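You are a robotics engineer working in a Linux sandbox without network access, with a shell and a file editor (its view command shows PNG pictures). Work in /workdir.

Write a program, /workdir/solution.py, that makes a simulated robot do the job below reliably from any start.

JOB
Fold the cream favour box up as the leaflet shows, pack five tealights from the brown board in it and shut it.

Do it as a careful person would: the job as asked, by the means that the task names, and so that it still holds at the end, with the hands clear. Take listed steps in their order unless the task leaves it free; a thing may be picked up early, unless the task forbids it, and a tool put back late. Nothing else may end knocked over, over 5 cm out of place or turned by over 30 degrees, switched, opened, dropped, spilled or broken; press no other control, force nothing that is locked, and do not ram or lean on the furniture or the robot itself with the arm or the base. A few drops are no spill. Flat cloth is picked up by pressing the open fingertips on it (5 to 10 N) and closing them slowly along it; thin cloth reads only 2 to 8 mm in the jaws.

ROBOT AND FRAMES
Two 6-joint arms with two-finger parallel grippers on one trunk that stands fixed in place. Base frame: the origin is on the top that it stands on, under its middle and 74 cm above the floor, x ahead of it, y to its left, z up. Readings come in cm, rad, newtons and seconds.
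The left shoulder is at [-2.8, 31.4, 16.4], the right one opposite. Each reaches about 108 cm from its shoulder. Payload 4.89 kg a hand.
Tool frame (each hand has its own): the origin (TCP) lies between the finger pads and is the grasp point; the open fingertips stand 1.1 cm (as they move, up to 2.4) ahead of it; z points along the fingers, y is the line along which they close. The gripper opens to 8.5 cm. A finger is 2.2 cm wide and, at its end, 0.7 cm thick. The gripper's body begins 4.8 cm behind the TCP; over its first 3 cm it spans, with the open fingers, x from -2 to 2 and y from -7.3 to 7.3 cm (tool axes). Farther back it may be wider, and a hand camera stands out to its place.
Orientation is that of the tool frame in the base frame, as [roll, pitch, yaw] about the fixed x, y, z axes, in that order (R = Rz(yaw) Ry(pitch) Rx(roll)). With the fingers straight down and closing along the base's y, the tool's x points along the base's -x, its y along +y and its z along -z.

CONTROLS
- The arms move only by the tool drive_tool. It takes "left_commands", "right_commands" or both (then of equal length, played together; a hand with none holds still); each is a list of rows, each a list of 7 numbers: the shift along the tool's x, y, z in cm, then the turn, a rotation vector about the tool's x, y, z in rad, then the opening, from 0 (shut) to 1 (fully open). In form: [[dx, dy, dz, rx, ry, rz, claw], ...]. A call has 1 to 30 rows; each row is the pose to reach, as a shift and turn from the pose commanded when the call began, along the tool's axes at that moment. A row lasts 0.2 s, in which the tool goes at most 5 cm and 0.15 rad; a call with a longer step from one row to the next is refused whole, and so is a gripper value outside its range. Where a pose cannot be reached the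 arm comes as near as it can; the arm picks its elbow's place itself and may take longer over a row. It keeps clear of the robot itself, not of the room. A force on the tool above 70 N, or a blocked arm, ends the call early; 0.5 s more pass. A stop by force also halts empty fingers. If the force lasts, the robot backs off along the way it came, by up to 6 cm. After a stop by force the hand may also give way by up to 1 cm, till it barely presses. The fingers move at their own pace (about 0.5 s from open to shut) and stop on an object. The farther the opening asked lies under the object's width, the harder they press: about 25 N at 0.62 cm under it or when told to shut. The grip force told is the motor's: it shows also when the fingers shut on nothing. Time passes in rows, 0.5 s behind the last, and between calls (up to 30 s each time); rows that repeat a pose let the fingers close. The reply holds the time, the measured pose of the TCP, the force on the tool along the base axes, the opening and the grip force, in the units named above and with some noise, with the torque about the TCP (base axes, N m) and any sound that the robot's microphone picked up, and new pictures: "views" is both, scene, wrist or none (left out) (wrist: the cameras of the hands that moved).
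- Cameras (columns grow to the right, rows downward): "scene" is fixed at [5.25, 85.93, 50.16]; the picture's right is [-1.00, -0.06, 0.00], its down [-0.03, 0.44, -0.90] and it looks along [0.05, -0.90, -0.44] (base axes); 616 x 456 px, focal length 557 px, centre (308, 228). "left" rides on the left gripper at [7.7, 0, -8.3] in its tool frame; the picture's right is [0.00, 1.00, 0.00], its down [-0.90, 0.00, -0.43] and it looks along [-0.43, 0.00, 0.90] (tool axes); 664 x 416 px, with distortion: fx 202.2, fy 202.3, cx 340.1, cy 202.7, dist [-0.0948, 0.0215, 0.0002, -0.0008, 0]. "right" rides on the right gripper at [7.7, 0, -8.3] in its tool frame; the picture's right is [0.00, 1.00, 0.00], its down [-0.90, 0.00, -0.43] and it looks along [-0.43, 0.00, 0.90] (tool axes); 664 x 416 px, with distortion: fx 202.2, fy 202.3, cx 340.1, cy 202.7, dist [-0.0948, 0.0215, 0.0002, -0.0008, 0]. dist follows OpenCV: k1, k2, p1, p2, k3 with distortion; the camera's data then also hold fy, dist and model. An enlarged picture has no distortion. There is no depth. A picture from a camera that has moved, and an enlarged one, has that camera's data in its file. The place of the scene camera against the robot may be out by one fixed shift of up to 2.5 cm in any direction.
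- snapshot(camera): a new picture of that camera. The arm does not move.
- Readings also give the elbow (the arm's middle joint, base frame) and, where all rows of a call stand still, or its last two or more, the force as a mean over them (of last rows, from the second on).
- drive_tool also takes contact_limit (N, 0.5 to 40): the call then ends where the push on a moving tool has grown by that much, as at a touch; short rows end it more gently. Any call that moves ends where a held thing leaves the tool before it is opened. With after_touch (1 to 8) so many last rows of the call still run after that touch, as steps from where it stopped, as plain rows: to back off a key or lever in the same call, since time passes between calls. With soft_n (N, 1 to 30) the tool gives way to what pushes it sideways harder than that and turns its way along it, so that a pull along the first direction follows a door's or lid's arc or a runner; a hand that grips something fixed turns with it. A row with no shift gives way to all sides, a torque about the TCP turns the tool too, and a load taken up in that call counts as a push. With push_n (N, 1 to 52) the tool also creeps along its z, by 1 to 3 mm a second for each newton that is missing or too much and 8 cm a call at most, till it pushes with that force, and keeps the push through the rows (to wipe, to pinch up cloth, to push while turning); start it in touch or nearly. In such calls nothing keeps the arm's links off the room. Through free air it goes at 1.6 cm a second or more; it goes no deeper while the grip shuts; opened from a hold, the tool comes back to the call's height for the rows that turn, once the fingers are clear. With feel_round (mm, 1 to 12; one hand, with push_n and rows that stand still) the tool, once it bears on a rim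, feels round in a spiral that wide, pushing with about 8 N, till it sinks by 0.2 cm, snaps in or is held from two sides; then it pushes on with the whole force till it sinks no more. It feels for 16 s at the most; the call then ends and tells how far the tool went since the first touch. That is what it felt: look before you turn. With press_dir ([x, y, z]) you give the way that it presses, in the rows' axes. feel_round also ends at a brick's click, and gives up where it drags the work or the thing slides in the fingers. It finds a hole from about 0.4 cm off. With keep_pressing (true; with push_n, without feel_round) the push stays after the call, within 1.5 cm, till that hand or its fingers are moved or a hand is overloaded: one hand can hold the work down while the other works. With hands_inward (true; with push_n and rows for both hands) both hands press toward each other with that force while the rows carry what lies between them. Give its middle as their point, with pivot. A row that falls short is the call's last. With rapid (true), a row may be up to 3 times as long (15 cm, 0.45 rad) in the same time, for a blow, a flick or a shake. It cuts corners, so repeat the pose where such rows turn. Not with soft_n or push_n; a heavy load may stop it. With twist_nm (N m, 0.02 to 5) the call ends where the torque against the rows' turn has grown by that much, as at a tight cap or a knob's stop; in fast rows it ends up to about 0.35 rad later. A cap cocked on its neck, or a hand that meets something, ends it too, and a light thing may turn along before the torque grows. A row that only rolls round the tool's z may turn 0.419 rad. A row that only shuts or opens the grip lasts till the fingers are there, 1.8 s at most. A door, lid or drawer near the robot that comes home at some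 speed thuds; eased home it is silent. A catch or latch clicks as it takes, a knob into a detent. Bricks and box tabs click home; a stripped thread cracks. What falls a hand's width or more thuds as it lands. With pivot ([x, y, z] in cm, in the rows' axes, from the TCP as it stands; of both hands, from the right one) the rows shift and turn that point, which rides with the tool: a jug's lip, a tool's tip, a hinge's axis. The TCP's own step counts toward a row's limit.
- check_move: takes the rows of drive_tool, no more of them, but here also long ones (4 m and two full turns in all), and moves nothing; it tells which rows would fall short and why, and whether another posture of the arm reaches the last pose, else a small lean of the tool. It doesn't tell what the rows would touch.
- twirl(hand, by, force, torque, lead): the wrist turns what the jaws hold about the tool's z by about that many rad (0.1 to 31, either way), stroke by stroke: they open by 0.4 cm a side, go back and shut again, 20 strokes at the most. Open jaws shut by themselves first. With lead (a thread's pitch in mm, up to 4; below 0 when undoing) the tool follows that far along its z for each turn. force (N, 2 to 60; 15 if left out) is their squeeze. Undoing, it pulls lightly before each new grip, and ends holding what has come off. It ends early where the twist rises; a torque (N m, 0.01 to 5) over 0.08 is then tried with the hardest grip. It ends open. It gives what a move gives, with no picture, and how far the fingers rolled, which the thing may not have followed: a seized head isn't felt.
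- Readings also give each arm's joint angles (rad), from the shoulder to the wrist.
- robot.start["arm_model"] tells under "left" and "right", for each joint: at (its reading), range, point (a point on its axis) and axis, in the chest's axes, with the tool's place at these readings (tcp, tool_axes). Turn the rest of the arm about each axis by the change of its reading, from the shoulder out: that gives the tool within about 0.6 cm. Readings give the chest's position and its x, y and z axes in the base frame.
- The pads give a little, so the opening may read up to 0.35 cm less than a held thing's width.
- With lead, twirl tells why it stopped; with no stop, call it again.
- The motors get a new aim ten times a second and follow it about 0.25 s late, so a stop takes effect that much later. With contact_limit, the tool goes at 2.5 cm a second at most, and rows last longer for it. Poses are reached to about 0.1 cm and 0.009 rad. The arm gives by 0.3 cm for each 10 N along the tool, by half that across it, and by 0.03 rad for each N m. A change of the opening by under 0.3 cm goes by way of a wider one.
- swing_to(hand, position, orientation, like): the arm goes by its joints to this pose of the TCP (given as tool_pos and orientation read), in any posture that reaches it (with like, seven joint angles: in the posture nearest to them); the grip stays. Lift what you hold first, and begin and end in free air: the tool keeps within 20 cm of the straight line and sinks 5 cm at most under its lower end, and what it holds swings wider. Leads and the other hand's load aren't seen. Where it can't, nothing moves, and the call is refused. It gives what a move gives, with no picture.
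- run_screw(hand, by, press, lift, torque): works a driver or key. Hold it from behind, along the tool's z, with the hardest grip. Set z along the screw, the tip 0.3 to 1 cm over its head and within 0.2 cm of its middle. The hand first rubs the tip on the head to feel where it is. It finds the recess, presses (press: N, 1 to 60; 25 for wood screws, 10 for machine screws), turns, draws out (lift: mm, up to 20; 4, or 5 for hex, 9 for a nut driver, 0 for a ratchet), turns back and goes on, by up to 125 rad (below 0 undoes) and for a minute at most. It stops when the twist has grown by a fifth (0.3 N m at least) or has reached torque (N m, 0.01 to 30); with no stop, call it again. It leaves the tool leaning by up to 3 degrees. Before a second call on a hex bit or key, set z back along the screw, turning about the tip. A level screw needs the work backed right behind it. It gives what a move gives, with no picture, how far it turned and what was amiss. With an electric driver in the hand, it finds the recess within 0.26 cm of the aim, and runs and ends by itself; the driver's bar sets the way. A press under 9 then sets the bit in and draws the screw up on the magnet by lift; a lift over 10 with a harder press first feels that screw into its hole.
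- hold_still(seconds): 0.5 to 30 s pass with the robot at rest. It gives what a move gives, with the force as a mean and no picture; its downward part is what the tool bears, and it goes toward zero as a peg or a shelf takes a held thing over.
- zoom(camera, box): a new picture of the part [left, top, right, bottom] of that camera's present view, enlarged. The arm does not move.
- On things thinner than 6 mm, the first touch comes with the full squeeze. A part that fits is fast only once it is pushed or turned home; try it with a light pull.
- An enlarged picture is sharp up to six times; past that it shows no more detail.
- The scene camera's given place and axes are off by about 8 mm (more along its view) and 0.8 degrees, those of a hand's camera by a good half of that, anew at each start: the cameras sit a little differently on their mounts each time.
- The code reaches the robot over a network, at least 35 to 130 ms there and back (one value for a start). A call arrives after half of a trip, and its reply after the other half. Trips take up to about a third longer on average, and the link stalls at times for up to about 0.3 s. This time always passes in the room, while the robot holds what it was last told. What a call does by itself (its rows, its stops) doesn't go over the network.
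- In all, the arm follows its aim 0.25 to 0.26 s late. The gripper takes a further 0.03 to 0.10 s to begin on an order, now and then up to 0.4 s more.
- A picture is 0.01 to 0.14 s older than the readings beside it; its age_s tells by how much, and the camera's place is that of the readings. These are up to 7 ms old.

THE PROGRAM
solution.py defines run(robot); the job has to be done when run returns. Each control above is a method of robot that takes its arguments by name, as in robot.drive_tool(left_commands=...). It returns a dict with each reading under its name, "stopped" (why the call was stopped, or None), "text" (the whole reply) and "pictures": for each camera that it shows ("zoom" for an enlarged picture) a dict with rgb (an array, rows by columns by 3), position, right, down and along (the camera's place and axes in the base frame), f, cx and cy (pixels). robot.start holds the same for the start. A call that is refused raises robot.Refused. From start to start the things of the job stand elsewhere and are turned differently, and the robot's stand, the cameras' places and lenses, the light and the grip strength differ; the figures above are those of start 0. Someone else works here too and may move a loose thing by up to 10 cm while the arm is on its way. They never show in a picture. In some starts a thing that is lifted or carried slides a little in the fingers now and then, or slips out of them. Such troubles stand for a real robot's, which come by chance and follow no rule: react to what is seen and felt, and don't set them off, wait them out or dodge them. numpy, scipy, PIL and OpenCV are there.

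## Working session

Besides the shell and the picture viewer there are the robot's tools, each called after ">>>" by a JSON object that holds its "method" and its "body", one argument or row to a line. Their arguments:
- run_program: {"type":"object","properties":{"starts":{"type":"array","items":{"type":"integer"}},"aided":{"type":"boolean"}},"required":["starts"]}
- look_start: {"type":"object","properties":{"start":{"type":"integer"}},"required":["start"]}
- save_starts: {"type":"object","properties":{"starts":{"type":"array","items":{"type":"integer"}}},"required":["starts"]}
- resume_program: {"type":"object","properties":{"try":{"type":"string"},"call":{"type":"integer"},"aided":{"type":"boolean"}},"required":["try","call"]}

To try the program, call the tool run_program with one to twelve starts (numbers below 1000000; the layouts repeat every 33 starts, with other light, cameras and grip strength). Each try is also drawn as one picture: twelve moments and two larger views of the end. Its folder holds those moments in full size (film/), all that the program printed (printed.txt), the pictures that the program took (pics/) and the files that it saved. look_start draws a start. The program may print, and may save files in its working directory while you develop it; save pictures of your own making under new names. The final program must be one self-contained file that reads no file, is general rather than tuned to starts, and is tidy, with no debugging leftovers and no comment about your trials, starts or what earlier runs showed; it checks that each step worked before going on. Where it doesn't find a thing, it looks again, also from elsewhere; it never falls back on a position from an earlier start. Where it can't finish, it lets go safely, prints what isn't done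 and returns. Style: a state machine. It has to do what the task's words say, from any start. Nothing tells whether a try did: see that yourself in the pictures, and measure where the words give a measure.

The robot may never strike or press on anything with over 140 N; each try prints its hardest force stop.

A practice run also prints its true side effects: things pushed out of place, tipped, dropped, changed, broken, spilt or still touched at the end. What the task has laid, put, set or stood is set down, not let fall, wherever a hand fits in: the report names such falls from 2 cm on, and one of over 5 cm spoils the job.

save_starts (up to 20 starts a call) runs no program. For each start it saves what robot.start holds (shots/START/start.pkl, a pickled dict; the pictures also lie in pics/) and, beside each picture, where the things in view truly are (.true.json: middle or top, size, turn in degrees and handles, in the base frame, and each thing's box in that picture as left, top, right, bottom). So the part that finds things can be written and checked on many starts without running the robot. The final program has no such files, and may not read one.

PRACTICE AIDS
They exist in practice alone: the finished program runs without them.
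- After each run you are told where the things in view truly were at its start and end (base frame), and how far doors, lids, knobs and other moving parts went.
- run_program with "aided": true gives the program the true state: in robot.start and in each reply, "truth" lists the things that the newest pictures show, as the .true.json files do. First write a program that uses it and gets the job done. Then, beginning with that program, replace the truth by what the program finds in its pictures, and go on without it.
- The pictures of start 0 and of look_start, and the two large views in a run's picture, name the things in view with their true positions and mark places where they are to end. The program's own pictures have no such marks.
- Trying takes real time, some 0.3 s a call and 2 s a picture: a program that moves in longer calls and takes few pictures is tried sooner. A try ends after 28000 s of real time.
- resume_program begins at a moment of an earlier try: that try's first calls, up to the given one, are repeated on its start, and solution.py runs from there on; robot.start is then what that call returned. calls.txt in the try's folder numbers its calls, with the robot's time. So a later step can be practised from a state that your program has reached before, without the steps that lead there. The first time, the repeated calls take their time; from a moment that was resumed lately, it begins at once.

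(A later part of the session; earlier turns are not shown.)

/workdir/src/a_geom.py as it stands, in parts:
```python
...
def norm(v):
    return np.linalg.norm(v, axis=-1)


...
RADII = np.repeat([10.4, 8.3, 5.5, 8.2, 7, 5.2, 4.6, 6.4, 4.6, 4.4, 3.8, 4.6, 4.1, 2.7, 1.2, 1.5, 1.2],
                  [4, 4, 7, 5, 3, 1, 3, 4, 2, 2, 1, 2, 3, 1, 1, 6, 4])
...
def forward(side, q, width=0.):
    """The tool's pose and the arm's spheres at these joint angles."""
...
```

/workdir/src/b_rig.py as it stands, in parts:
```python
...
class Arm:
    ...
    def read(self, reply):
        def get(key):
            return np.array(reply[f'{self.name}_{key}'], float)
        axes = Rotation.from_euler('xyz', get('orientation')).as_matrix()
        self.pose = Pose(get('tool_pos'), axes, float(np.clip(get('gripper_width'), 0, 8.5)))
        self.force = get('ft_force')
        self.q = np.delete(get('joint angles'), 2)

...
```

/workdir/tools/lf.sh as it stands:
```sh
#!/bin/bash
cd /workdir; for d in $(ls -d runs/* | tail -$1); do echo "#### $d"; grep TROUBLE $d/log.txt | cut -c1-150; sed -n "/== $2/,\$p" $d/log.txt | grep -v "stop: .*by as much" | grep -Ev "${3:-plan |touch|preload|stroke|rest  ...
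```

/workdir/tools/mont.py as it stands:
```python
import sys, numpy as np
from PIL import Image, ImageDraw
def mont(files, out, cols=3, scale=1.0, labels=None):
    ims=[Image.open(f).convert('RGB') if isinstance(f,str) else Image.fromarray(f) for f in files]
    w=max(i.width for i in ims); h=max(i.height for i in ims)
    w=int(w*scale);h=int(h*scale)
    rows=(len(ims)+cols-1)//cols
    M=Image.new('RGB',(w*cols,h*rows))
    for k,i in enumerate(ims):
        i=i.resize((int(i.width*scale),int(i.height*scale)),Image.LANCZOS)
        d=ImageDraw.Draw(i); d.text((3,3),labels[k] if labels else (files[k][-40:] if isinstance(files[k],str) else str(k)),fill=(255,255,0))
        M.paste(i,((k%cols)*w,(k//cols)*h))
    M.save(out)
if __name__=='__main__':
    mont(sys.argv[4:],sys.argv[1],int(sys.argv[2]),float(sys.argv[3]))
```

>>> {"method": "run_program", "body": {
  "starts": [1,11,25,17],
  "aided": true
}}

```text
start 1: the program ran to its end; ended at 995 s after 467 calls; force stops 0; side effects: none; picture: runs/042_start1/film.png
truly, at the start (base frame, cm): cream favour box middle [18.1, 16.4, 0.2], turned 149.0 degrees; tealight middle [8.1, -24.6, 1.9], turned -115.0 degrees; cream favour box inside top [18.0, 16.3, 0.3], turned 149.0 degrees; tealight middle [24.0, -26.8, 1.9], turned -64.0 degrees; tealight middle [16.7, -21.2, 1.9], turned -98.0 degrees; tealight middle [9.3, -15.7, 1.9], turned -132.0 degrees; tealight middle [25.2, -17.9, 1.9], turned -81.0 degrees; box leaflet middle [47.1, 3.3, 13.3], turned -95.0 degrees; cream favour box left side middle [27.8, 10.5, 0.2], turned to -0.0 degrees (shut 90.0, open 0.0); cream favour box left front ear middle [32.6, 18.4, 0.2], turned to -0.0 degrees (shut 90.0, open 0.0); cream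 favour box left back ear middle [22.9, 2.7, 0.2], turned to 0.0 degrees (shut 90.0, open 0.0); cream favour box left lid wing middle [17.2, -4.6, 0.2], turned to 0.0 degrees (shut 90.0, open 0.0); cream favour box front wall middle [23.0, 24.4, 0.2], turned to -0.0 degrees (shut 90.0, open 0.0); cream favour box wall top middle [24.5, 26.9, 0.2], turned to -0.0 degrees (shut 90.0, open 0.0)
truly, at the end (base frame, cm): cream favour box middle [28.3, 25.5, 0.2], turned 157.0 degrees; tealight middle [22.8, 28.0, 1.3], turned -46.0 degrees; cream favour box inside top [28.3, 25.4, 0.3], turned 157.0 degrees; tealight middle [22.2, 23.8, 1.3], turned -18.0 degrees; tealight middle [27.8, 22.2, 1.3], turned -75.0 degrees; tealight middle [34.0, 23.0, 1.3], turned -41.0 degrees; tealight middle [28.8, 26.6, 1.3], turned -46.0 degrees; cream favour box wall top middle [30.8, 31.4, 5.4], turned to 92.3 degrees (shut 90.0, open 0.0); cream favour box right back ear middle [20.6, 21.8, 2.8], turned to 87.2 degrees (shut 90.0, open 0.0); cream favour box right side middle [20.4, 28.9, 2.8], turned to 90.5 degrees (shut 90.0, open 0.0); cream favour box inner wall middle [30.6, 31.0, 2.8], turned to 86.9 degrees (shut 90.0, open 0.0); cream favour box front wall middle [30.9, 31.7, 2.8], turned to 89.5 degrees (shut 90.0, open 0.0); cream favour box left back ear middle [31.1, 17.3, 2.8], turned to 86.5 degrees (shut 90.0, open 0.0); cream favour box left side middle [36.3, 22.2, 2.8], turned to 90.1 degrees (shut 90.0, open 0.0); cream favour box right lid wing middle [14.5, 13.0, 5.0], turned to 98.0 degrees (shut 90.0, open 0.0); cream favour box back wall middle [24.7, 16.9, 0.3], turned to 2.5 degrees (shut 90.0, open 0.0)
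truly, parts that move: cream favour box left side turns from 90 (shut) to 0 (open) degrees: -0 at the start, -0 to 154.9 on the way, 90.1 at the end; cream favour box left front ear turns from 90 (shut) to 0 (open) degrees: -0 at the start, -59.2 to 150.6 on the way, 89.6 at the end; cream favour box left back ear turns from 90 (shut) to 0 (open) degrees: 0 at the start, -59.2 to 147.2 on the way, 86.5 at the end; cream favour box left lid wing turns from 90 (shut) to 0 (open) degrees: 0 at the start, 0 to 164.3 on the way, 98 at the end; cream favour box front wall turns from 90 (shut) to 0 (open) degrees: -0 at the start, -0.1 to 90.5 on the way, 89.5 at the end; cream favour box wall top turns from 90 (shut) to 0 (open) degrees: -0 at the start, -0 to 98.2 on the way, 92.3 at the end; cream favour box back wall turns from 90 (shut) to 0 (open) degrees: -0 at the start, -0.5 to 2.5 on the way, 2.5 at the end; cream favour box right side turns from 90 (shut) to 0 (open) degrees: -0 at the start, -0 to 153.5 on the way, 90.5 at the end

start 11: the program ran to its end; ended at 1033 s after 480 calls; force stops 0; side effects: none; picture: runs/042_start11/film.png
truly, at the start (base frame, cm): cream favour box middle [13.4, 22.5, 0.2], turned 3.0 degrees; tealight middle [6.8, -24.2, 1.9], turned -127.0 degrees; cream favour box inside top [13.4, 22.6, 0.3], turned 3.0 degrees; tealight middle [9.9, -15.7, 1.9], turned -144.0 degrees; tealight middle [21.9, -29.6, 1.9], turned -76.0 degrees; tealight middle [24.9, -21.1, 1.9], turned -93.0 degrees; box leaflet middle [47.9, 2.0, 13.3], turned -90.0 degrees; cream favour box right front ear middle [25.2, 13.9, 0.2], turned to -0.0 degrees (shut 90.0, open 0.0); brown board middle [15.9, -22.6, 0.5], turned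 -110.0 degrees; cream favour box inner wall middle [14.3, 7.2, 0.2], turned to 0.0 degrees (shut 90.0, open 0.0); cream favour box wall top middle [14.1, 10.2, 0.2], turned to -0.0 degrees (shut 90.0, open 0.0); cream favour box right side middle [24.7, 23.1, 0.2], turned to -0.0 degrees (shut 90.0, open 0.0)
truly, at the end (base frame, cm): cream favour box middle [22.6, 7.3, 0.2], turned -15.0 degrees; tealight middle [28.3, 5.6, 1.3], turned -79.0 degrees; cream favour box inside top [22.7, 7.5, 0.3], turned -15.0 degrees; tealight middle [29.2, 9.6, 1.3], turned -119.0 degrees; tealight middle [23.1, 10.7, 1.3], turned -95.0 degrees; tealight middle [17.0, 8.9, 1.3], turned -50.0 degrees; tealight middle [22.4, 6.1, 1.3], turned -99.0 degrees; cream favour box left back ear middle [18.8, 15.1, 2.8], turned to 86.7 degrees (shut 90.0, open 0.0); cream favour box wall top middle [21.0, 1.2, 5.5], turned to 86.7 degrees (shut 90.0, open 0.0); cream favour box left side middle [14.3, 9.6, 2.8], turned to 89.8 degrees (shut 90.0, open 0.0); cream favour box right back ear middle [29.8, 12.1, 2.8], turned to 87.1 degrees (shut 90.0, open 0.0); cream favour box inner wall middle [21.1, 1.6, 2.9], turned to 92.5 degrees (shut 90.0, open 0.0); cream favour box front wall middle [20.9, 0.9, 2.8], turned to 89.5 degrees (shut 90.0, open 0.0); cream favour box left lid wing middle [19.4, 26.2, 4.2], turned to 93.7 degrees (shut 90.0, open 0.0); cream favour box right side middle [31.0, 5.1, 2.8], turned to 89.9 degrees (shut 90.0, open 0.0); cream favour box back wall middle [25.1, 16.3, 0.2], turned to 0.0 degrees (shut 90.0, open 0.0)
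truly, parts that move: cream favour box right front ear turns from 90 (shut) to 0 (open) degrees: -0 at the start, -62.1 to 146.5 on the way, 89.6 at the end; cream favour box inner wall turns from 90 (shut) to 0 (open) degrees: 0 at the start, 0 to 109.8 on the way, 92.5 at the end; cream favour box wall top turns from 90 (shut) to 0 (open) degrees: -0 at the start, -0 to 98.1 on the way, 86.7 at the end; cream favour box right side turns from 90 (shut) to 0 (open) degrees: -0 at the start, -0 to 155.9 on the way, 89.9 at the end; cream favour box back wall turns from 90 (shut) to 0 (open) degrees: -0 at the start, -0.6 to 1.2 on the way, 0 at the end; cream favour box right back ear turns from 90 (shut) to 0 (open) degrees: 0 at the start, -62.1 to 150.4 on the way, 87.1 at the end; cream favour box front wall turns from 90 (shut) to 0 (open) degrees: -0 at the start, -0.1 to 90.8 on the way, 89.5 at the end; cream favour box left side turns from 90 (shut) to 0 (open) degrees: -0 at the start, -0 to 153.7 on the way, 89.8 at the end

start 25: the program ran to its end; ended at 643 s after 276 calls; force stops 0; side effects: none; picture: runs/042_start25/film.png
truly, at the start (base frame, cm): cream favour box middle [18.0, 27.5, 0.2], turned -8.0 degrees; tealight middle [19.5, -12.7, 1.9], turned 71.0 degrees; cream favour box inside top [18.1, 27.6, 0.3], turned -8.0 degrees; tealight middle [3.3, -21.2, 1.9], turned 105.0 degrees; tealight middle [3.5, -12.2, 1.9], turned 122.0 degrees; tealight middle [19.2, -21.7, 1.9], turned 54.0 degrees; tealight middle [11.4, -17.0, 1.9], turned 88.0 degrees; box leaflet middle [48.3, -0.5, 13.3], turned -93.0 degrees; cream favour box right front ear middle [27.9, 16.7, 0.2], turned to -0.0 degrees (shut 90.0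, open 0.0); cream favour box right side middle [29.2, 25.9, 0.2], turned to -0.0 degrees (shut 90.0, open 0.0)
truly, at the end (base frame, cm): cream favour box middle [26.5, 9.6, 0.2], turned -9.0 degrees; tealight middle [19.5, -12.7, 1.9], turned 71.0 degrees; cream favour box inside top [26.5, 9.7, 0.3], turned -9.0 degrees; tealight middle [3.3, -21.2, 1.9], turned 105.0 degrees; tealight middle [3.5, -12.2, 1.9], turned 122.0 degrees; tealight middle [19.2, -21.7, 1.9], turned 54.0 degrees; tealight middle [11.4, -17.0, 1.9], turned 88.0 degrees; cream favour box wall top middle [25.4, 3.3, 5.4], turned to 94.1 degrees (shut 90.0, open 0.0); cream favour box right back ear middle [33.1, 15.0, 2.8], turned to 86.9 degrees (shut 90.0, open 0.0); cream favour box right side middle [35.0, 8.2, 2.8], turned to 90.0 degrees (shut 90.0, open 0.0); cream favour box left back ear middle [21.9, 16.8, 2.8], turned to 87.2 degrees (shut 90.0, open 0.0); cream favour box inner wall middle [25.5, 3.7, 2.8], turned to 85.1 degrees (shut 90.0, open 0.0); cream favour box front wall middle [25.4, 3.0, 2.8], turned to 89.5 degrees (shut 90.0, open 0.0); cream favour box left side middle [17.9, 10.9, 2.8], turned to 90.5 degrees (shut 90.0, open 0.0); cream favour box back wall middle [28.0, 18.8, 0.2], turned to -0.2 degrees (shut 90.0, open 0.0); cream favour box right lid wing middle [37.5, 26.4, 2.1], turned to 89.0 degrees (shut 90.0, open 0.0)
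truly, parts that move: cream favour box right front ear turns from 90 (shut) to 0 (open) degrees: -0 at the start, -60.2 to 148.1 on the way, 89.6 at the end; cream favour box right side turns from 90 (shut) to 0 (open) degrees: -0 at the start, -0 to 155.5 on the way, 90 at the end; cream favour box right back ear turns from 90 (shut) to 0 (open) degrees: 0 at the start, -61.1 to 150 on the way, 86.9 at the end; cream favour box front wall turns from 90 (shut) to 0 (open) degrees: -0 at the start, -0.1 to 90.7 on the way, 89.5 at the end; cream favour box back wall turns from 90 (shut) to 0 (open) degrees: -0 at the start, -0.6 to 0.3 on the way, -0.2 at the end; cream favour box wall top turns from 90 (shut) to 0 (open) degrees: -0 at the start, -0 to 97.9 on the way, 94.1 at the end; cream favour box inner wall turns from 90 (shut) to 0 (open) degrees: 0 at the start, 0 to 108.8 on the way, 85.1 at the end; cream favour box right lid wing turns from 90 (shut) to 0 (open) degrees: 0 at the start, 0 to 159.7 on the way, 89 at the end

start 17: the program ran to its end; ended at 515 s after 222 calls; force stops 0; side effects: none; picture: runs/042_start17/film.png
truly, at the start (base frame, cm): cream favour box middle [20.5, 19.9, 0.2], turned 19.0 degrees; tealight middle [19.5, -22.5, 1.9], turned -9.0 degrees; cream favour box inside top [20.5, 20.1, 0.3], turned 19.0 degrees; tealight middle [12.7, -8.0, 1.9], turned 42.0 degrees; tealight middle [20.8, -4.2, 1.9], turned 59.0 degrees; tealight middle [27.7, -18.7, 1.9], turned 8.0 degrees; tealight middle [20.2, -13.4, 1.9], turned 25.0 degrees; box leaflet middle [47.2, 11.7, 13.3], turned -88.0 degrees; cream favour box right front ear middle [34.2, 14.8, 0.2], turned to -0.0 degrees (shut 90.0, open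 0.0); cream favour box right side middle [31.2, 23.6, 0.2], turned to -0.0 degrees (shut 90.0, open 0.0); cream favour box right back ear middle [28.2, 32.4, 0.2], turned to 0.0 degrees (shut 90.0, open 0.0); brown board middle [20.2, -13.4, 0.5], turned 25.0 degrees; cream favour box front wall middle [23.5, 11.1, 0.2], turned to -0.0 degrees (shut 90.0, open 0.0); cream favour box wall top middle [24.5, 8.3, 0.2], turned to -0.0 degrees (shut 90.0, open 0.0); cream favour box inner wall middle [25.4, 5.5, 0.2], turned to 0.0 degrees (shut 90.0, open 0.0)
truly, at the end (base frame, cm): cream favour box middle [10.3, 18.9, 0.2], turned 54.0 degrees; tealight middle [19.5, -22.5, 1.9], turned -9.0 degrees; cream favour box inside top [10.1, 19.0, 0.3], turned 54.0 degrees; tealight middle [12.7, -8.0, 1.9], turned 42.0 degrees; tealight middle [20.8, -4.2, 1.9], turned 59.0 degrees; tealight middle [27.7, -18.7, 1.9], turned 8.0 degrees; tealight middle [20.2, -13.4, 1.9], turned 25.0 degrees; cream favour box inner wall middle [17.8, 13.4, 6.6], turned to 33.5 degrees (shut 90.0, open 0.0); cream favour box right back ear middle [8.5, 27.4, 2.8], turned to 86.9 degrees (shut 90.0, open 0.0); cream favour box right side middle [15.4, 25.9, 2.8], turned to 90.5 degrees (shut 90.0, open 0.0); cream favour box right front ear middle [18.8, 19.7, 2.8], turned to 88.1 degrees (shut 90.0, open 0.0); cream favour box left back ear middle [1.7, 18.2, 2.8], turned to 86.8 degrees (shut 90.0, open 0.0); cream favour box wall top middle [18.8, 12.6, 4.0], turned to 46.1 degrees (shut 90.0, open 0.0); cream favour box left side middle [5.1, 12.0, 2.8], turned to 90.1 degrees (shut 90.0, open 0.0); cream favour box left front ear middle [12.0, 10.6, 2.8], turned to 89.3 degrees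 (shut 90.0, open 0.0); cream favour box front wall middle [17.2, 13.8, 1.9], turned to 41.5 degrees (shut 90.0, open 0.0)
truly, parts that move: cream favour box right front ear turns from 90 (shut) to 0 (open) degrees: -0 at the start, -53.5 to 148.5 on the way, 88.1 at the end; cream favour box right side turns from 90 (shut) to 0 (open) degrees: -0 at the start, -0 to 153.3 on the way, 90.5 at the end; cream favour box right back ear turns from 90 (shut) to 0 (open) degrees: 0 at the start, -53.4 to 150.1 on the way, 86.9 at the end; cream favour box front wall turns from 90 (shut) to 0 (open) degrees: -0 at the start, -0.1 to 91.3 on the way, 41.5 at the end; cream favour box wall top turns from 90 (shut) to 0 (open) degrees: -0 at the start, -0 to 82.5 on the way, 46.1 at the end; cream favour box inner wall turns from 90 (shut) to 0 (open) degrees: 0 at the start, 0 to 52 on the way, 33.5 at the end; cream favour box back wall turns from 90 (shut) to 0 (open) degrees: -0 at the start, -0.8 to 0.3 on the way, 0 at the end; cream favour box left side turns from 90 (shut) to 0 (open) degrees: -0 at the start, -0 to 154.2 on the way, 90.1 at the end
```

```bash
cd /workdir; tools/lf.sh 4 fold_front "plan |rest f|gripped|ear 50| shift| over f|== fold_flap| view|lifted|carried|slid [0-9]|open [0-9]|down [TF]|pack_one|^\[\[|preload|stroke" | cut -c1-130
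```

```text
#### runs/042_start1
TROUBLE a pose was out of reach
== fold_F
 touch -0.06017138681015921 [ 1.7 -0.6 1.8]
 [171] up f [ 2.4 -0.5 1.9] w 0.0 z 8.18  inner=13.5 top=44.2 F=90.5 R F ear=90.2 L F ear=90.2 
 [175] crease f [ 3. -1.5 9.2] w 0.0 z 6.5  inner=6.9 top=56.3 
 [177] flat f [-2. -1.9 19.5] w 0.0 z 5.84  top=96.4 F=88.0 
 [179] slid f [ 0.3 -0.3 1.3] w 0.0 z 6.48  top=77.2 F=89.9 
 [181] open f [ 0.3 -0.2 1.8] w 6.02 z 6.53  inner=9.1 top=87.8 F=76.9 
 [183] catch f [0.4 0.4 2.5] w 4.56 z 5.02  inner=22.2 F=84.8 
 [186] low f [-1.9 -0.2 3.2] w 2.73 z 1.93  inner=56.7 top=98.0 F=90.4 
 [189] shut f [-10.3 0.2 1.5] w 1.81 z 1.99  inner=87.6 top=80.0 F=88.8 
 [191] low f [-0.2 -0.2 1.6] w 2.76 z 1.86  inner=74.2 top=82.6 
 [194] shut f [-0.2 -2.4 -2.8] w 0.9 z 2.03  inner=109.4 top=70.8 
 note: heard: click, click
 [196] down f [ 1.1 -2.2 9.5] w 0.97 z 1.87  inner=100.4 top=80.0 heard: click, click
 [198] loose f [0.5 0.2 0.4] w 2.68 z 1.63  
 [201] home f [-6.4 -0.4 19.6] w 0.01 z 5.99  top=82.9 inner=96.3 
 touch -0.07019883076526345 [ 1. -0.2 1.3]
 touch -0.12328253459888772 [ 0.2 -0.4 2.5]
 touch -0.12471711433009536 [-0.1 0.2 0.4]
 carry by route
LIGHT MOVED [ 8.8 -16.4 1.9] [ 9.3 -15.7 1.9]
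LIGHT MOVED [ 16.4 -21.6 1.9] [ 16.7 -21.2 1.9]
LIGHT MOVED [ 8. -25.3 1.9] [ 8.1 -24.6 1.9]
 note: L hand out of reach, approached as far as the arm can: row 3 (row 3: the arm would meet the other arm; short by 2.0 cm and 
 stop: a pose was out of reach | L hand out of reach, approached as far as the arm can: row 3 (row 3: the arm would meet the other
TROUBLE a pose was out of reach
LIGHT MOVED [ 8. -25.3 1.9] [ 8.1 -24.6 1.9]
 carry by route
== shut_lid
 touch 0.01922270431318407 [ 0. -0.1 0.7]
 [402] rise 40 5 f [3.5 1.2 1.6] w 0.0 z 7.59  F=90.5 lid=38.2 
 [404] rise 40 15 f [ 2. -0.3 0.8] w 0.0 z 9.83  lid=43.8 
 [406] rise 40 25 f [ 1.6 -0.2 -0.5] w 0.0 z 11.88  lid=49.0 
 [408] rise 42 40 f [1.2 0.2 0.4] w 0.0 z 14.14  lid=62.7 
 [410] rise 44 55 f [-0.7 0.6 -0.8] w 0.0 z 14.99  
 [412] rise 45 70 f [0.1 0.7 0. ] w 0.0 z 14.95  
 [414] rise 47 82 f [0.9 0.5 0. ] w 0.0 z 13.78  
 [416] rise 50 92 f [-0.3 0.1 0.8] w 0.0 z 12.21  
 [420] lid alone f [-1.1 0.1 0.3] w 0.0 z 12.19 -0.6 
 [423] lid 58 88 f [ 0.1 -0.6 0.2] w 0.0 z 11.69 -0.1 
 [426] lid 66 84 f [-0. -0.4 0.1] w 0.0 z 11.04  
 [429] lid 72 82 f [-0.3 0.2 -0.3] w 0.0 z 10.42 -0.4 
 [432] lid 78 83 f [-0.2 0.2 -0.7] w 0.0 z 9.23 -0.1 
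 [435] lid 84 86 f [-0. -0.2 0.8] w 0.0 z 7.76  
 [438] lid 88 89 f [-0.4 0.6 0.4] w 0.0 z 6.35  
 [441] lid press 0 0 f [0. 0. 0.1] w 0.0 z 5.86 -0.9 
 [444] lid press -0.2 -0.3 f [ 0.8 -0.1 -0.3] w 0.0 z 5.61  
 [447] lid press 0 0.5 f [ 0.6 -0.1 0.9] w 0.0 z 6.31  
 [450] lid press 0 2 f [-1.3 -0.8 0. ] w 0.0 z 7.75  
 [453] lid press 0 -0.3 f [-0.6 0.1 0.1] w 0.0 z 5.5 -0.8 
 [456] lid press -0.3 -0.7 f [1. 0.4 0.3] w 0.0 z 5.13 -0.4 
 [460] lid press 0 0.5 f [-0.2 0. 0.1] w 0.0 z 6.32  
 [463] lid press 0 2 f [-0.1 0.2 0.3] w 0.0 z 7.82  
#### runs/042_start11
TROUBLE the edge is not where it was seen
== fold_F
 touch -0.01486572702553901 [ 0.7 -0.1 2.3]
 [187] up f [2.1 0.1 1.9] w 0.0 z 8.03  inner=19.0 top=39.9 F=90.5 L F ear=90.2 R F ear=90.2 
 [191] crease f [ 8.8 -1.4 10.1] w 0.0 z 6.07  top=60.0 inner=11.2 L F ear=98.9 R F ear=98.6 
 [193] flat f [ 2.4 -3.8 19.1] w 0.0 z 5.7  top=83.9 inner=9.6 
 [195] slid f [0.3 0.5 0.7] w 0.0 z 6.34  inner=12.3 top=70.2 L F ear=90.0 
 [197] open f [ 0.4 -0.7 2. ] w 6.0 z 6.35  inner=14.5 top=78.9 F=80.4 R F ear=88.9 
 [199] catch f [-0.1 0.2 1.7] w 4.5 z 4.75  top=89.8 inner=18.6 F=85.9 
 [202] low f [-1.4 0.6 4. ] w 2.64 z 1.68  inner=57.2 top=97.9 F=90.4 
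 [205] shut f [ 2.9 2.2 -3.2] w 0.92 z 1.82  inner=109.8 top=70.3 
 [207] down f [ 5.1 -3.5 14.1] w 0.92 z 1.81  
 [209] loose f [-0. -0.1 0.6] w 2.71 z 1.43  inner=103.6 top=75.4 
 note: heard: click, click
 [212] home f [-0.6 -3.8 19. ] w 0.03 z 5.67  top=86.2 inner=93.0 heard: click, click
 touch -0.1354926109036365 [0.9 0.2 0.3]
 touch -0.10349416428952662 [ 0.3 -0.5 0.2]
TROUBLE the edge is not where it was seen
 touch -0.07946405695669534 [ 0.5 -0.4 2.6]
 touch -0.11452673503081034 [0. 0.1 2.5]
 carry by route
== shut_lid
 touch -0.08363732875916496 [1.1 1.2 0.5]
 [415] rise 40 5 f [ 6. -3.4 3.2] w 0.0 z 8.11  flap=102.4 lid=39.7 
 [417] rise 40 15 f [ 2.8 -1.3 1.1] w 0.0 z 10.35  flap=97.4 lid=47.4 
 [419] rise 40 25 f [1.6 0.6 0.3] w 0.0 z 12.18  lid=55.3 
 [421] rise 42 40 f [1.1 0.6 0.8] w 0.0 z 14.51  
 [423] rise 44 55 f [-0.9 -1. -0.4] w 0.0 z 15.47  
 [425] rise 45 70 f [ 0. -1. -0.3] w 0.0 z 15.16  
 [427] rise 47 82 f [-0. -0.3 -0.5] w 0.0 z 14.18  
 [429] rise 50 92 f [ 0. -0.1 -0.4] w 0.0 z 12.53  
 [432] lid alone f [-0.7 0.1 -0.6] w 0.0 z 12.51  
 [435] lid 58 88 f [-0.2 -0.6 0.1] w 0.0 z 11.95  
 [438] lid 66 84 f [ 0.2 -0.1 0.4] w 0.0 z 11.26 -0.1 
 [441] lid 72 82 f [-0.2 0.4 0.5] w 0.0 z 10.63  
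 [444] lid 78 83 f [-0.7 -0.3 0.3] w 0.0 z 9.41  
 [447] lid 84 86 f [-0.1 -0.1 -0.5] w 0.0 z 7.98 -0.9 
 [450] lid 88 89 f [-0.6 -0.4 -0.2] w 0.0 z 6.68  
 [453] lid press 0 0 f [-0.2 -0. 0.5] w 0.0 z 6.12  
 [456] lid press -0.2 -0.3 f [-1.1 -0.7 0.4] w 0.0 z 5.81  
 [459] lid press 0 0.5 f [-0.6 0.5 -0.4] w 0.0 z 6.62 -0.5 
 [462] lid press 0 2 f [-0.1 0.3 0.1] w 0.0 z 8.0  
 [465] lid press 0 -0.3 f [-0.1 -0.2 0.1] w 0.0 z 5.8 -0.5 
 [468] lid press -0.3 -0.7 f [ 1.6 -0.3 -0.4] w 0.0 z 5.33  
 [472] lid press 0 0.5 f [-0.1 -0.5 0.7] w 0.0 z 6.58  
 [475] lid press 0 2 f [ 1. -0.4 1. ] w 0.0 z 8.15  
#### runs/042_start17
TROUBLE the front wall did not stay upright
TROUBLE the front wall did not stay upright
== fold_F
 touch -0.01680655796029673 [0.5 0.7 0.2]
 [182] up f [ 2. -0.5 1. ] w 0.02 z 7.82  inner=52.0 top=14.3 F=90.5 R F ear=90.2 L F ear=90.3 
 [186] crease f [10.6 -1.6 13.7] w 0.02 z 6.08  top=59.3 inner=41.0 R F ear=112.2 L F ear=112.3 
 [188] flat f [ 8.9 -6. 31.8] w 0.02 z 5.87  top=77.8 inner=16.0 R F ear=113.8 
 [190] slid f [2.9 0.3 1. ] w 0.02 z 6.05  inner=40.4 top=57.4 F=85.2 R F ear=89.3 L F ear=89.3 
 [192] open f [ 1.7 -0.8 1.3] w 5.99 z 6.16  inner=45.4 F=36.7 
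TROUBLE the F did not stay upR
== fold_F
 touch -0.057339587090709854 [ 0. -0.6 1.4]
 [210] crease f [0.6 0.8 5.8] w 0.0 z 5.92  top=64.1 inner=37.3 F=86.5 
 [212] flat f [-1. -0.3 16.5] w 0.0 z 5.56  top=82.5 inner=39.1 F=84.4 
 [214] slid f [ 1. -0. 0.6] w 0.0 z 6.24  inner=40.8 top=59.5 F=77.0 
 [216] open f [ 1.2 -0.1 1.3] w 6.03 z 6.25  top=55.0 F=39.8 
TROUBLE the F did not stay upR
#### runs/042_start25
TROUBLE the card is not at the expected height
TROUBLE a pose was out of reach
== fold_F
 touch -0.020314378787014364 [ 1.4 -1.2 1.8]
 [186] up f [ 2. -0.4 2.1] w 0.01 z 7.99  inner=12.3 top=48.0 F=90.5 L F ear=90.3 
 [190] crease f [ 7.4 -2. 9.7] w 0.01 z 5.9  top=70.5 inner=6.9 L F ear=93.6 R F ear=93.5 
 [192] flat f [ 2.7 -4.5 22.7] w 0.01 z 5.55  top=92.2 
 [194] slid f [-0.2 0.1 2. ] w 0.01 z 5.96  top=79.0 L F ear=89.8 
 [196] open f [ 0. -0.3 1.3] w 6.08 z 6.04  inner=9.4 top=86.7 F=79.9 R F ear=89.0 
 [198] catch f [-0.3 0.6 1.4] w 4.59 z 4.43  top=91.1 inner=20.5 F=86.0 
 [201] low f [ 4.3 -1. 8.1] w 2.37 z 1.82  top=97.9 inner=59.3 F=90.4 
 [204] shut f [ 3.4 -0.1 6.7] w 1.15 z 1.88  top=69.5 inner=108.8 
 [206] low f [ 2.8 0.8 -1. ] w 2.7 z 1.33  inner=99.6 top=79.5 
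 note: heard: click, click
 [209] shut f [ 2. -0.7 -2.1] w 0.91 z 1.43  top=81.2 
 [211] down f [ 3.4 -2.4 10.1] w 0.91 z 1.43  
 [213] loose f [ 0.4 0.2 -0.3] w 2.69 z 1.2  inner=97.8 
 [216] home f [ 0.4 -5.7 22.7] w 0.03 z 5.56  top=94.2 inner=85.0 
 touch -0.13305746829510512 [-0.2 -0.3 0.6]
TROUBLE the card is not at the expected height
 touch -0.1433541319950178 [-0.5 -0.2 0.5]
 note: R hand out of reach, approached as far as the arm can: row 28 (row 28: the arm would meet the other arm; short by 0.4 cm an
 stop: a pose was out of reach | R hand out of reach, approached as far as the arm can: row 28 (row 28: the arm would meet the oth
TROUBLE a pose was out of reach
```

```bash
cd /workdir; for s in 1 11; do sed -n '/== shut_lid/,$p' runs/042_start$s/log.txt | grep -v stop: | head -18 | cut -c1-150; done; ls runs/042_start11/pics | grep png | tail -52 | head -26 | tr '\n' ' '
```

```text
== shut_lid
 plan lid 2.5 1 [-0.94 -4.97  5.32  1.16  2.54 -6.4   0.   -0.41 86.89]
 touch 0.01922270431318407 [ 0.  -0.1  0.7]
  [397] preload f [10.9  0.5  6.4] w 0.0 z 0.09 hf 25.7 wall top=90.9 inner wall=88.3 flap=97.8 
  [398] stroke 1 f [ 6.3 -0.   2.7] w 0.0 z 7.02 hf 24.4  
  [400] preload f [ 9.8 -0.7  1.1] w 0.0 z 0.79 hf 25.0  
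  [401] stroke 2 f [15.3  1.7  8.1] w 0.0 z 5.72 hf 24.3  
  [402] rise 40 5 f [3.5 1.2 1.6] w 0.0 z 7.59 hf 24.2 front wall=90.5 lid=38.2 
  [404] rise 40 15 f [ 2.  -0.3  0.8] w 0.0 z 9.83 hf 24.0 lid=43.8 
  [406] rise 40 25 f [ 1.6 -0.2 -0.5] w 0.0 z 11.88 hf 24.5 lid=49.0 
  [408] rise 42 40 f [1.2 0.2 0.4] w 0.0 z 14.14 hf 23.6 lid=62.7 
  [410] rise 44 55 f [-0.7  0.6 -0.8] w 0.0 z 14.99 hf 24.3  
  [412] rise 45 70 f [0.1 0.7 0. ] w 0.0 z 14.95 hf 24.3  
  [414] rise 47 82 f [0.9 0.5 0. ] w 0.0 z 13.78 hf 25.1  
  [416] rise 50 92 f [-0.3  0.1  0.8] w 0.0 z 12.21 hf 23.4  
  [420] lid alone f [-1.1  0.1  0.3] w 0.0 z 12.19 hf -0.6  
  [423] lid 58 88 f [ 0.1 -0.6  0.2] w 0.0 z 11.69 hf -0.1  
  [426] lid 66 84 f [-0.  -0.4  0.1] w 0.0 z 11.04 hf 0.7  
== shut_lid
 plan lid 2.3 1 [   5.36   -8.6    -9.47    0.12   -4.9    -6.4    -0.4    -0.2  -101.43]
 touch -0.08363732875916496 [1.1 1.2 0.5]
  [410] preload f [10.5 -2.9  0.8] w 0.0 z 0.43 hf 26.9 flap=96.8 
  [411] stroke 1 f [ 5.4 -1.3  1.5] w 0.0 z 7.51 hf 26.2  
  [413] preload f [ 7.7 -1.4  1.1] w 0.0 z 1.21 hf 26.4  
  [414] stroke 2 f [15.2 -4.2  8.5] w 0.0 z 6.39 hf 26.6  
  [415] rise 40 5 f [ 6.  -3.4  3.2] w 0.0 z 8.11 hf 24.8 flap=102.4 lid=39.7 
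  [417] rise 40 15 f [ 2.8 -1.3  1.1] w 0.0 z 10.35 hf 26.1 flap=97.4 lid=47.4 
  [419] rise 40 25 f [1.6 0.6 0.3] w 0.0 z 12.18 hf 26.0 lid=55.3 
  [421] rise 42 40 f [1.1 0.6 0.8] w 0.0 z 14.51 hf 25.7  
  [423] rise 44 55 f [-0.9 -1.  -0.4] w 0.0 z 15.47 hf 25.5  
  [425] rise 45 70 f [ 0.  -1.  -0.3] w 0.0 z 15.16 hf 26.1  
  [427] rise 47 82 f [-0.  -0.3 -0.5] w 0.0 z 14.18 hf 26.0  
  [429] rise 50 92 f [ 0.  -0.1 -0.4] w 0.0 z 12.53 hf 26.7  
  [432] lid alone f [-0.7  0.1 -0.6] w 0.0 z 12.51 hf 0.0  
  [435] lid 58 88 f [-0.2 -0.6  0.1] w 0.0 z 11.95 hf 0.0  
  [438] lid 66 84 f [ 0.2 -0.1  0.4] w 0.0 z 11.26 hf -0.1  
368_right.png 379_right.png 382_left.png 396_right.png 400_left.png 413_right.png 417_left.png 430_right.png 434_left.png 447_right.png 451_left.png 457_left.png 458_right.png 466_right.png 468_right.png 470_right.png 472_right.png 474_right.png 476_right.png 478_right.png 480_right.png 484_left.png 485_right.png 487_left.png 488_right.png 490_left.png 
```

```bash
cd /workdir; p=runs/042_start11/pics; python3 tools/mont.py tmp/m.png 3 0.8 $p/457_left.png $p/466_right.png $p/468_right.png $p/470_right.png $p/472_right.png $p/474_right.png
```

```text
(no output)
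```

View /workdir/tmp/m.png

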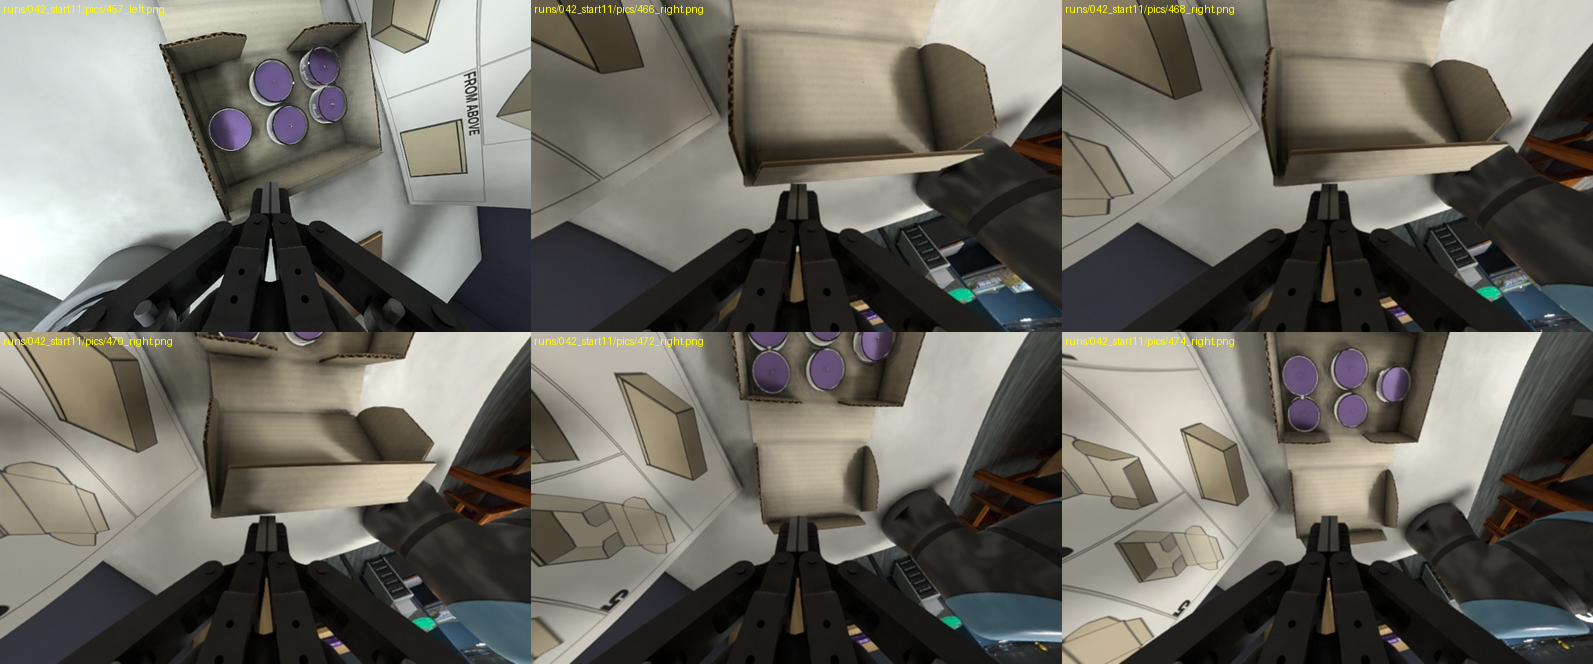

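```bash
cd /workdir; grep -n -B7 -A3 "TROUBLE" runs/042_start1/log.txt | cut -c1-330; echo; grep -n -B8 -A1 "TROUBLE" runs/042_start11/log.txt | cut -c1-200; echo;  grep -n -B5 -A1 "TROUBLE" runs/042_start25/log.txt | cut -c1-330
```

```text
165-[357] t=820.3 view right [ 28.   25.2 157. ] 
166-[[5.9, -0.2, 1.3], [5.1, 3.9, 1.3], [-0.8, 3.2, 1.3], [-5.6, -0.1, 1.3], [-1.3, 54.3, 1.9]]
167-== pack_one (90, [(0, -2.9), (0, -1.4)])
168- plan tealight 2.1 -1 [   0.48 -179.6   -12.64    0.39]
169-LIGHT MOVED [  8.  -25.3   1.9] [  8.1 -24.6   1.9]
170-   note: left hand out of reach, approached as far as the arm can: row 3 (row 3: the arm would meet the other arm; short by 2.0 cm and 0.0 rad)
171-   stop: a pose was out of reach | left hand out of reach, approached as far as the arm can: row 3 (row 3: the arm would meet the other arm; short by 2.0 cm and 0.0 rad) [ 1.42  0.56  1.56  2.15  1.79 -1.71]
172:TROUBLE a pose was out of reach
173-[368] t=853.2 view right [ 28.   25.2 157. ] 
174-== pack_one (90, [(0, -2.9), (0, -1.4)])
175- plan tealight 2.1 -1 [ 0.33  0.39 12.64  1.69]

98-   stop: stopped in row 1 (left hand): the force on the tool changed by as much as was asked; the commanded pose now lies on the row's line, as far along as the tool got |  [ 0.89 -0.2   2.69  2.17
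99- touch -0.10349416428952662 [ 0.3 -0.5  0.2]
100-  [252] preload f [17.9  2.6  0.3] w 0.03 z 0.52 hf 33.9 left wing=93.9 
101-  [253] stroke 1 f [-0.9 -0.6 -0.9] w 0.03 z 2.53 hf 33.4  
102-  [255] preload f [-0.3 -0.4  0.1] w 0.03 z 0.51 hf 33.0  
103-  [256] preload f [0.5 0.5 1.8] w 0.03 z 0.5 hf 34.2  
104-  [257] preload f [0.1 0.7 0.2] w 0.03 z 0.53 hf 33.1  
105-  [258] preload f [ 0.2 -0.5  0.9] w 0.03 z 0.54 hf 34.0  
106:TROUBLE the edge is not where it was seen
107-[263] t=594.9 view left [23.8 11.  15. ] 

102- plan moved flap 2.3 [26.58  9.73 -9.31]
103- shift left 1 3.0 [24.9 13.1 12. ] -> [26.58  9.73 -9.31]
104-[256] t=592.6 view left [26.5  9.6 -9. ] 
105- plan left wing 1.2 1 [ 20.51  -6.08  25.     0.95   5.34  17.99   0.59  -0.39 -53.33]
106-   stop: stopped in row 1 (left hand): the force on the tool changed by as much as was asked; the commanded pose now lies on the row's line, as far along as the tool got |  [ 0.29  0.23  2.13  1.79  1.83 -0.67]
107:TROUBLE the card is not at the expected height
108-[264] t=608.5 view left [26.5  9.6 -9. ] 
--
110- plan left wing 1.6 1 [20.37 -3.85 24.34  0.42  5.41 15.06  0.47 -0.36 17.81]
111-   stop: stopped in row 1 (left hand): the force on the tool changed by as much as was asked; the commanded pose now lies on the row's line, as far along as the tool got |  [0.36 0.24 2.17 1.93 1.8  0.5 ]
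112- touch -0.1433541319950178 [-0.5 -0.2  0.5]
113-   note: right hand out of reach, approached as far as the arm can: row 28 (row 28: the arm would meet the other arm; short by 0.4 cm and 0.0 rad)
114-   stop: a pose was out of reach | right hand out of reach, approached as far as the arm can: row 28 (row 28: the arm would meet the other arm; short by 0.4 cm and 0.0 rad) [0.36 0.25 2.17 1.93 1.81 0.51] [ 1.22  0.54  1.67  2.61  1.44 -1.73]
115:TROUBLE a pose was out of reach
116-[277] t=643.2 view left [26.5  9.6 -9. ] 
```

```bash
cd /workdir; cat > tmp/g.py <<'EOF'
import pickle,glob
exec(open('src/a_geom.py').read())
np.set_printoptions(precision=2,suppress=True)
def show(ql,qr):
    a=forward(-1,np.array(ql))[1]; b=forward(1,np.array(qr))[1]
    d=norm(a[:,None]-b[None])-RADII[:,None]-RADII[None]
    for k in np.argsort(d.ravel())[:60:6]:
        i,j=np.unravel_index(k,d.shape); print(i,j,round(d[i,j],1),a[i],b[j])
show([0.36,0.25,2.17,1.93,1.81,0.51],[1.22,0.54,1.67,2.61,1.44,-1.73])
for f in sorted(glob.glob('runs/042_start1/v0*.pkl')):
    v=pickle.load(open(f,'rb'))
    if v['tag']=='light': last=(f,v['q']); print(last)
EOF
python3 tmp/g.py; sed -n 364,374p runs/042_start1/calls.txt; sed -n 150,166p runs/042_start1/log.txt | cut -c1-200; sed -n 174,186p runs/042_start1/log.txt | cut -c1-200
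```

```text
12 36 1.1 [ 6.23 27.17 37.72] [14.88 20.5  35.19]
12 37 1.8 [ 6.23 27.17 37.72] [14.93 22.29 31.19]
2 47 2.0 [ 6.  42.  14.4] [15.64 32.26 16.95]
11 38 2.5 [ 5.19 27.56 33.36] [14.97 24.07 27.2 ]
2 51 2.6 [ 6.  42.  14.4] [15.21 31.94 10.29]
4 47 2.8 [ 4.66 38.44 16.4 ] [15.64 32.26 16.95]
1 50 3.0 [ 6.  42.  10.4] [15.09 30.66 11.69]
2 40 3.2 [ 6.  42.  14.4] [15.06 27.63 19.21]
8 40 3.5 [ 2.06 28.74 20.28] [15.06 27.63 19.21]
5 39 3.8 [ 3.25 34.7  16.4 ] [15.02 25.85 23.2 ]
('runs/042_start1/v040.pkl', [array([ 0.5 , -0.12,  0.7 ,  0.58,  1.57, -1.07]), array([ 0.44, -0.46,  2.4 ,  1.94,  1.56,  1.46])])
('runs/042_start1/v042.pkl', [array([ 0.5 , -0.12,  0.7 ,  0.58,  1.57, -1.07]), array([ 0.14, -0.62,  2.45,  1.7 ,  1.61, -0.26])])
('runs/042_start1/v044.pkl', [array([ 1.28,  0.27,  1.75,  2.02,  1.58, -1.63]), array([ 0.9 , -0.11,  0.67,  0.57,  1.57,  1.06])])
('runs/042_start1/v046.pkl', [array([ 1.19,  0.41,  1.58,  2.  ,  1.57, -0.19]), array([ 0.9 , -0.13,  0.72,  0.59,  1.57,  1.07])])
('runs/042_start1/v048.pkl', [array([ 1.42,  0.47,  1.5 ,  1.99,  1.79, -1.72]), array([ 0.9 , -0.12,  1.2 ,  1.08,  1.57,  1.07])])
('runs/042_start1/v050.pkl', [array([1.42, 0.47, 1.5 , 2.  , 1.79, 1.42]), array([ 1.3 , -0.13,  1.2 ,  1.08,  1.57,  1.07])])
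364 846.0 s drive_tool
365 847.1 s drive_tool
366 853.2 s drive_tool
367 853.2 s snapshot
368 859.1 s drive_tool
369 865.8 s drive_tool
370 867.0 s drive_tool
371 867.0 s snapshot
372 868.2 s drive_tool
373 869.7 s drive_tool
374 871.3 s drive_tool
 carried 4.2 [0.2 0.  0.4] False
   stop: stopped in row 2 (left hand): the force on the tool changed by as much as was asked; the commanded pose now lies on the row's line, as far along as the tool got |  [ 0.14 -0.21  2.66  2.45  1
 down True 0.11811678102888745 4.2 [ 0.1 -0.3  0. ]
 slid 4.2 [-0.7 -0.8 -0.7]
 open 4.89 [-0.1  0.1 -0.2]
[342] t=784.2 view right [ 28.   25.2 157. ] 
[[5.9, -0.2, 1.3], [5.1, 3.9, 1.3], [-0.8, 3.2, 1.3], [-1.3, 54.3, 1.9], [-7.6, 47.6, 1.9]]
== pack_one (0, [(-5.6, 0.1)])
 plan tealight 2.5 -1 [  1.86 -79.16   0.59   1.87]
LIGHT MOVED [ 16.4 -21.6   1.9] [ 16.7 -21.2   1.9]
 lifted 4.21 [ 0.5 -1.6  0.2] False
 carried 4.21 [ 0.4  0.  -1.3] False
 down False 0.3882126008995672 4.21 [ 1.3 -0.6 -0.3]
 slid 4.21 [-0.3  0.5 -0.2]
 open 4.87 [-0.5  0.3 -0.6]
[357] t=820.3 view right [ 28.   25.2 157. ] 
[[5.9, -0.2, 1.3], [5.1, 3.9, 1.3], [-0.8, 3.2, 1.3], [-5.6, -0.1, 1.3], [-1.3, 54.3, 1.9]]
== pack_one (90, [(0, -2.9), (0, -1.4)])
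 plan tealight 2.1 -1 [ 0.33  0.39 12.64  1.69]
LIGHT MOVED [  8.  -25.3   1.9] [  8.1 -24.6   1.9]
 lifted 4.14 [-0.2  0.1 -0.9] False
 carry by route
 carried 4.14 [0.7 1.6 0.4] False
 down False -0.028025550855689474 4.14 [-0.3  0.3  0.1]
 slid 4.14 [ 0.  -0.9 -0.7]
 open 4.83 [ 0.2  0.1 -0.5]
[384] t=894.8 view right [ 28.   25.2 157. ] 
[[6.1, -0.1, 1.3], [5.1, 3.9, 1.3], [-0.8, 3.2, 1.3], [-6.1, 0.0, 1.3], [-0.0, -1.2, 1.3]]
== shut_lid
 plan lid 2.5 1 [-0.94 -4.97  5.32  1.16  2.54 -6.4   0.   -0.41 86.89]
```

```bash
cd /workdir; cat >> tmp/g.py <<'EOF'
print(); show([1.42,0.56,1.56,2.15,1.79,-1.71],[0.9,-0.12,1.2,1.08,1.57,1.07])
EOF
python3 tmp/g.py | tail -11; grep -h "would meet" runs/0[234]*/log.txt | grep stop: | sed 's/.*(row [0-9]*: //' | sort | uniq | cut -c1-200 | tail -30
```

```text
48 5 0.0 [  6.6  -30.1   15.07] [ -0.11 -37.15  16.4 ]
40 5 1.1 [  6.07 -25.21  17.12] [ -0.11 -37.15  16.4 ]
40 7 1.9 [  6.07 -25.21  17.12] [ -6.38 -32.18  16.4 ]
40 2 2.5 [  6.07 -25.21  17.12] [  6.  -42.   14.4]
48 0 2.8 [  6.6  -30.1   15.07] [  6.  -42.    6.4]
47 0 3.2 [  6.98 -28.55  13.27] [  6.  -42.    6.4]
46 2 3.5 [  7.37 -26.99  11.46] [  6.  -42.   14.4]
38 3 3.9 [  4.15 -25.25  25.66] [  6.  -42.   18.4]
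35 9 4.4 [  2.82 -26.26  32.28] [ -5.44 -34.22  24.84]
38 4 4.8 [  4.15 -25.25  25.66] [  3.02 -39.64  16.4 ]
the arm would meet the other arm; short by 0.4 cm and 0.0 rad) [0.36 0.25 2.17 1.93 1.81 0.51] [ 1.22  0.54  1.67  2.61  1.44 -1.73]
the arm would meet the other arm; short by 0.7 cm and 0.035 rad)
the arm would meet the other arm; short by 2.0 cm and 0.0 rad) [ 1.42  0.56  1.56  2.15  1.79 -1.71]
the arm would meet the other arm; short by 2.9 cm and 0.0 rad)
```

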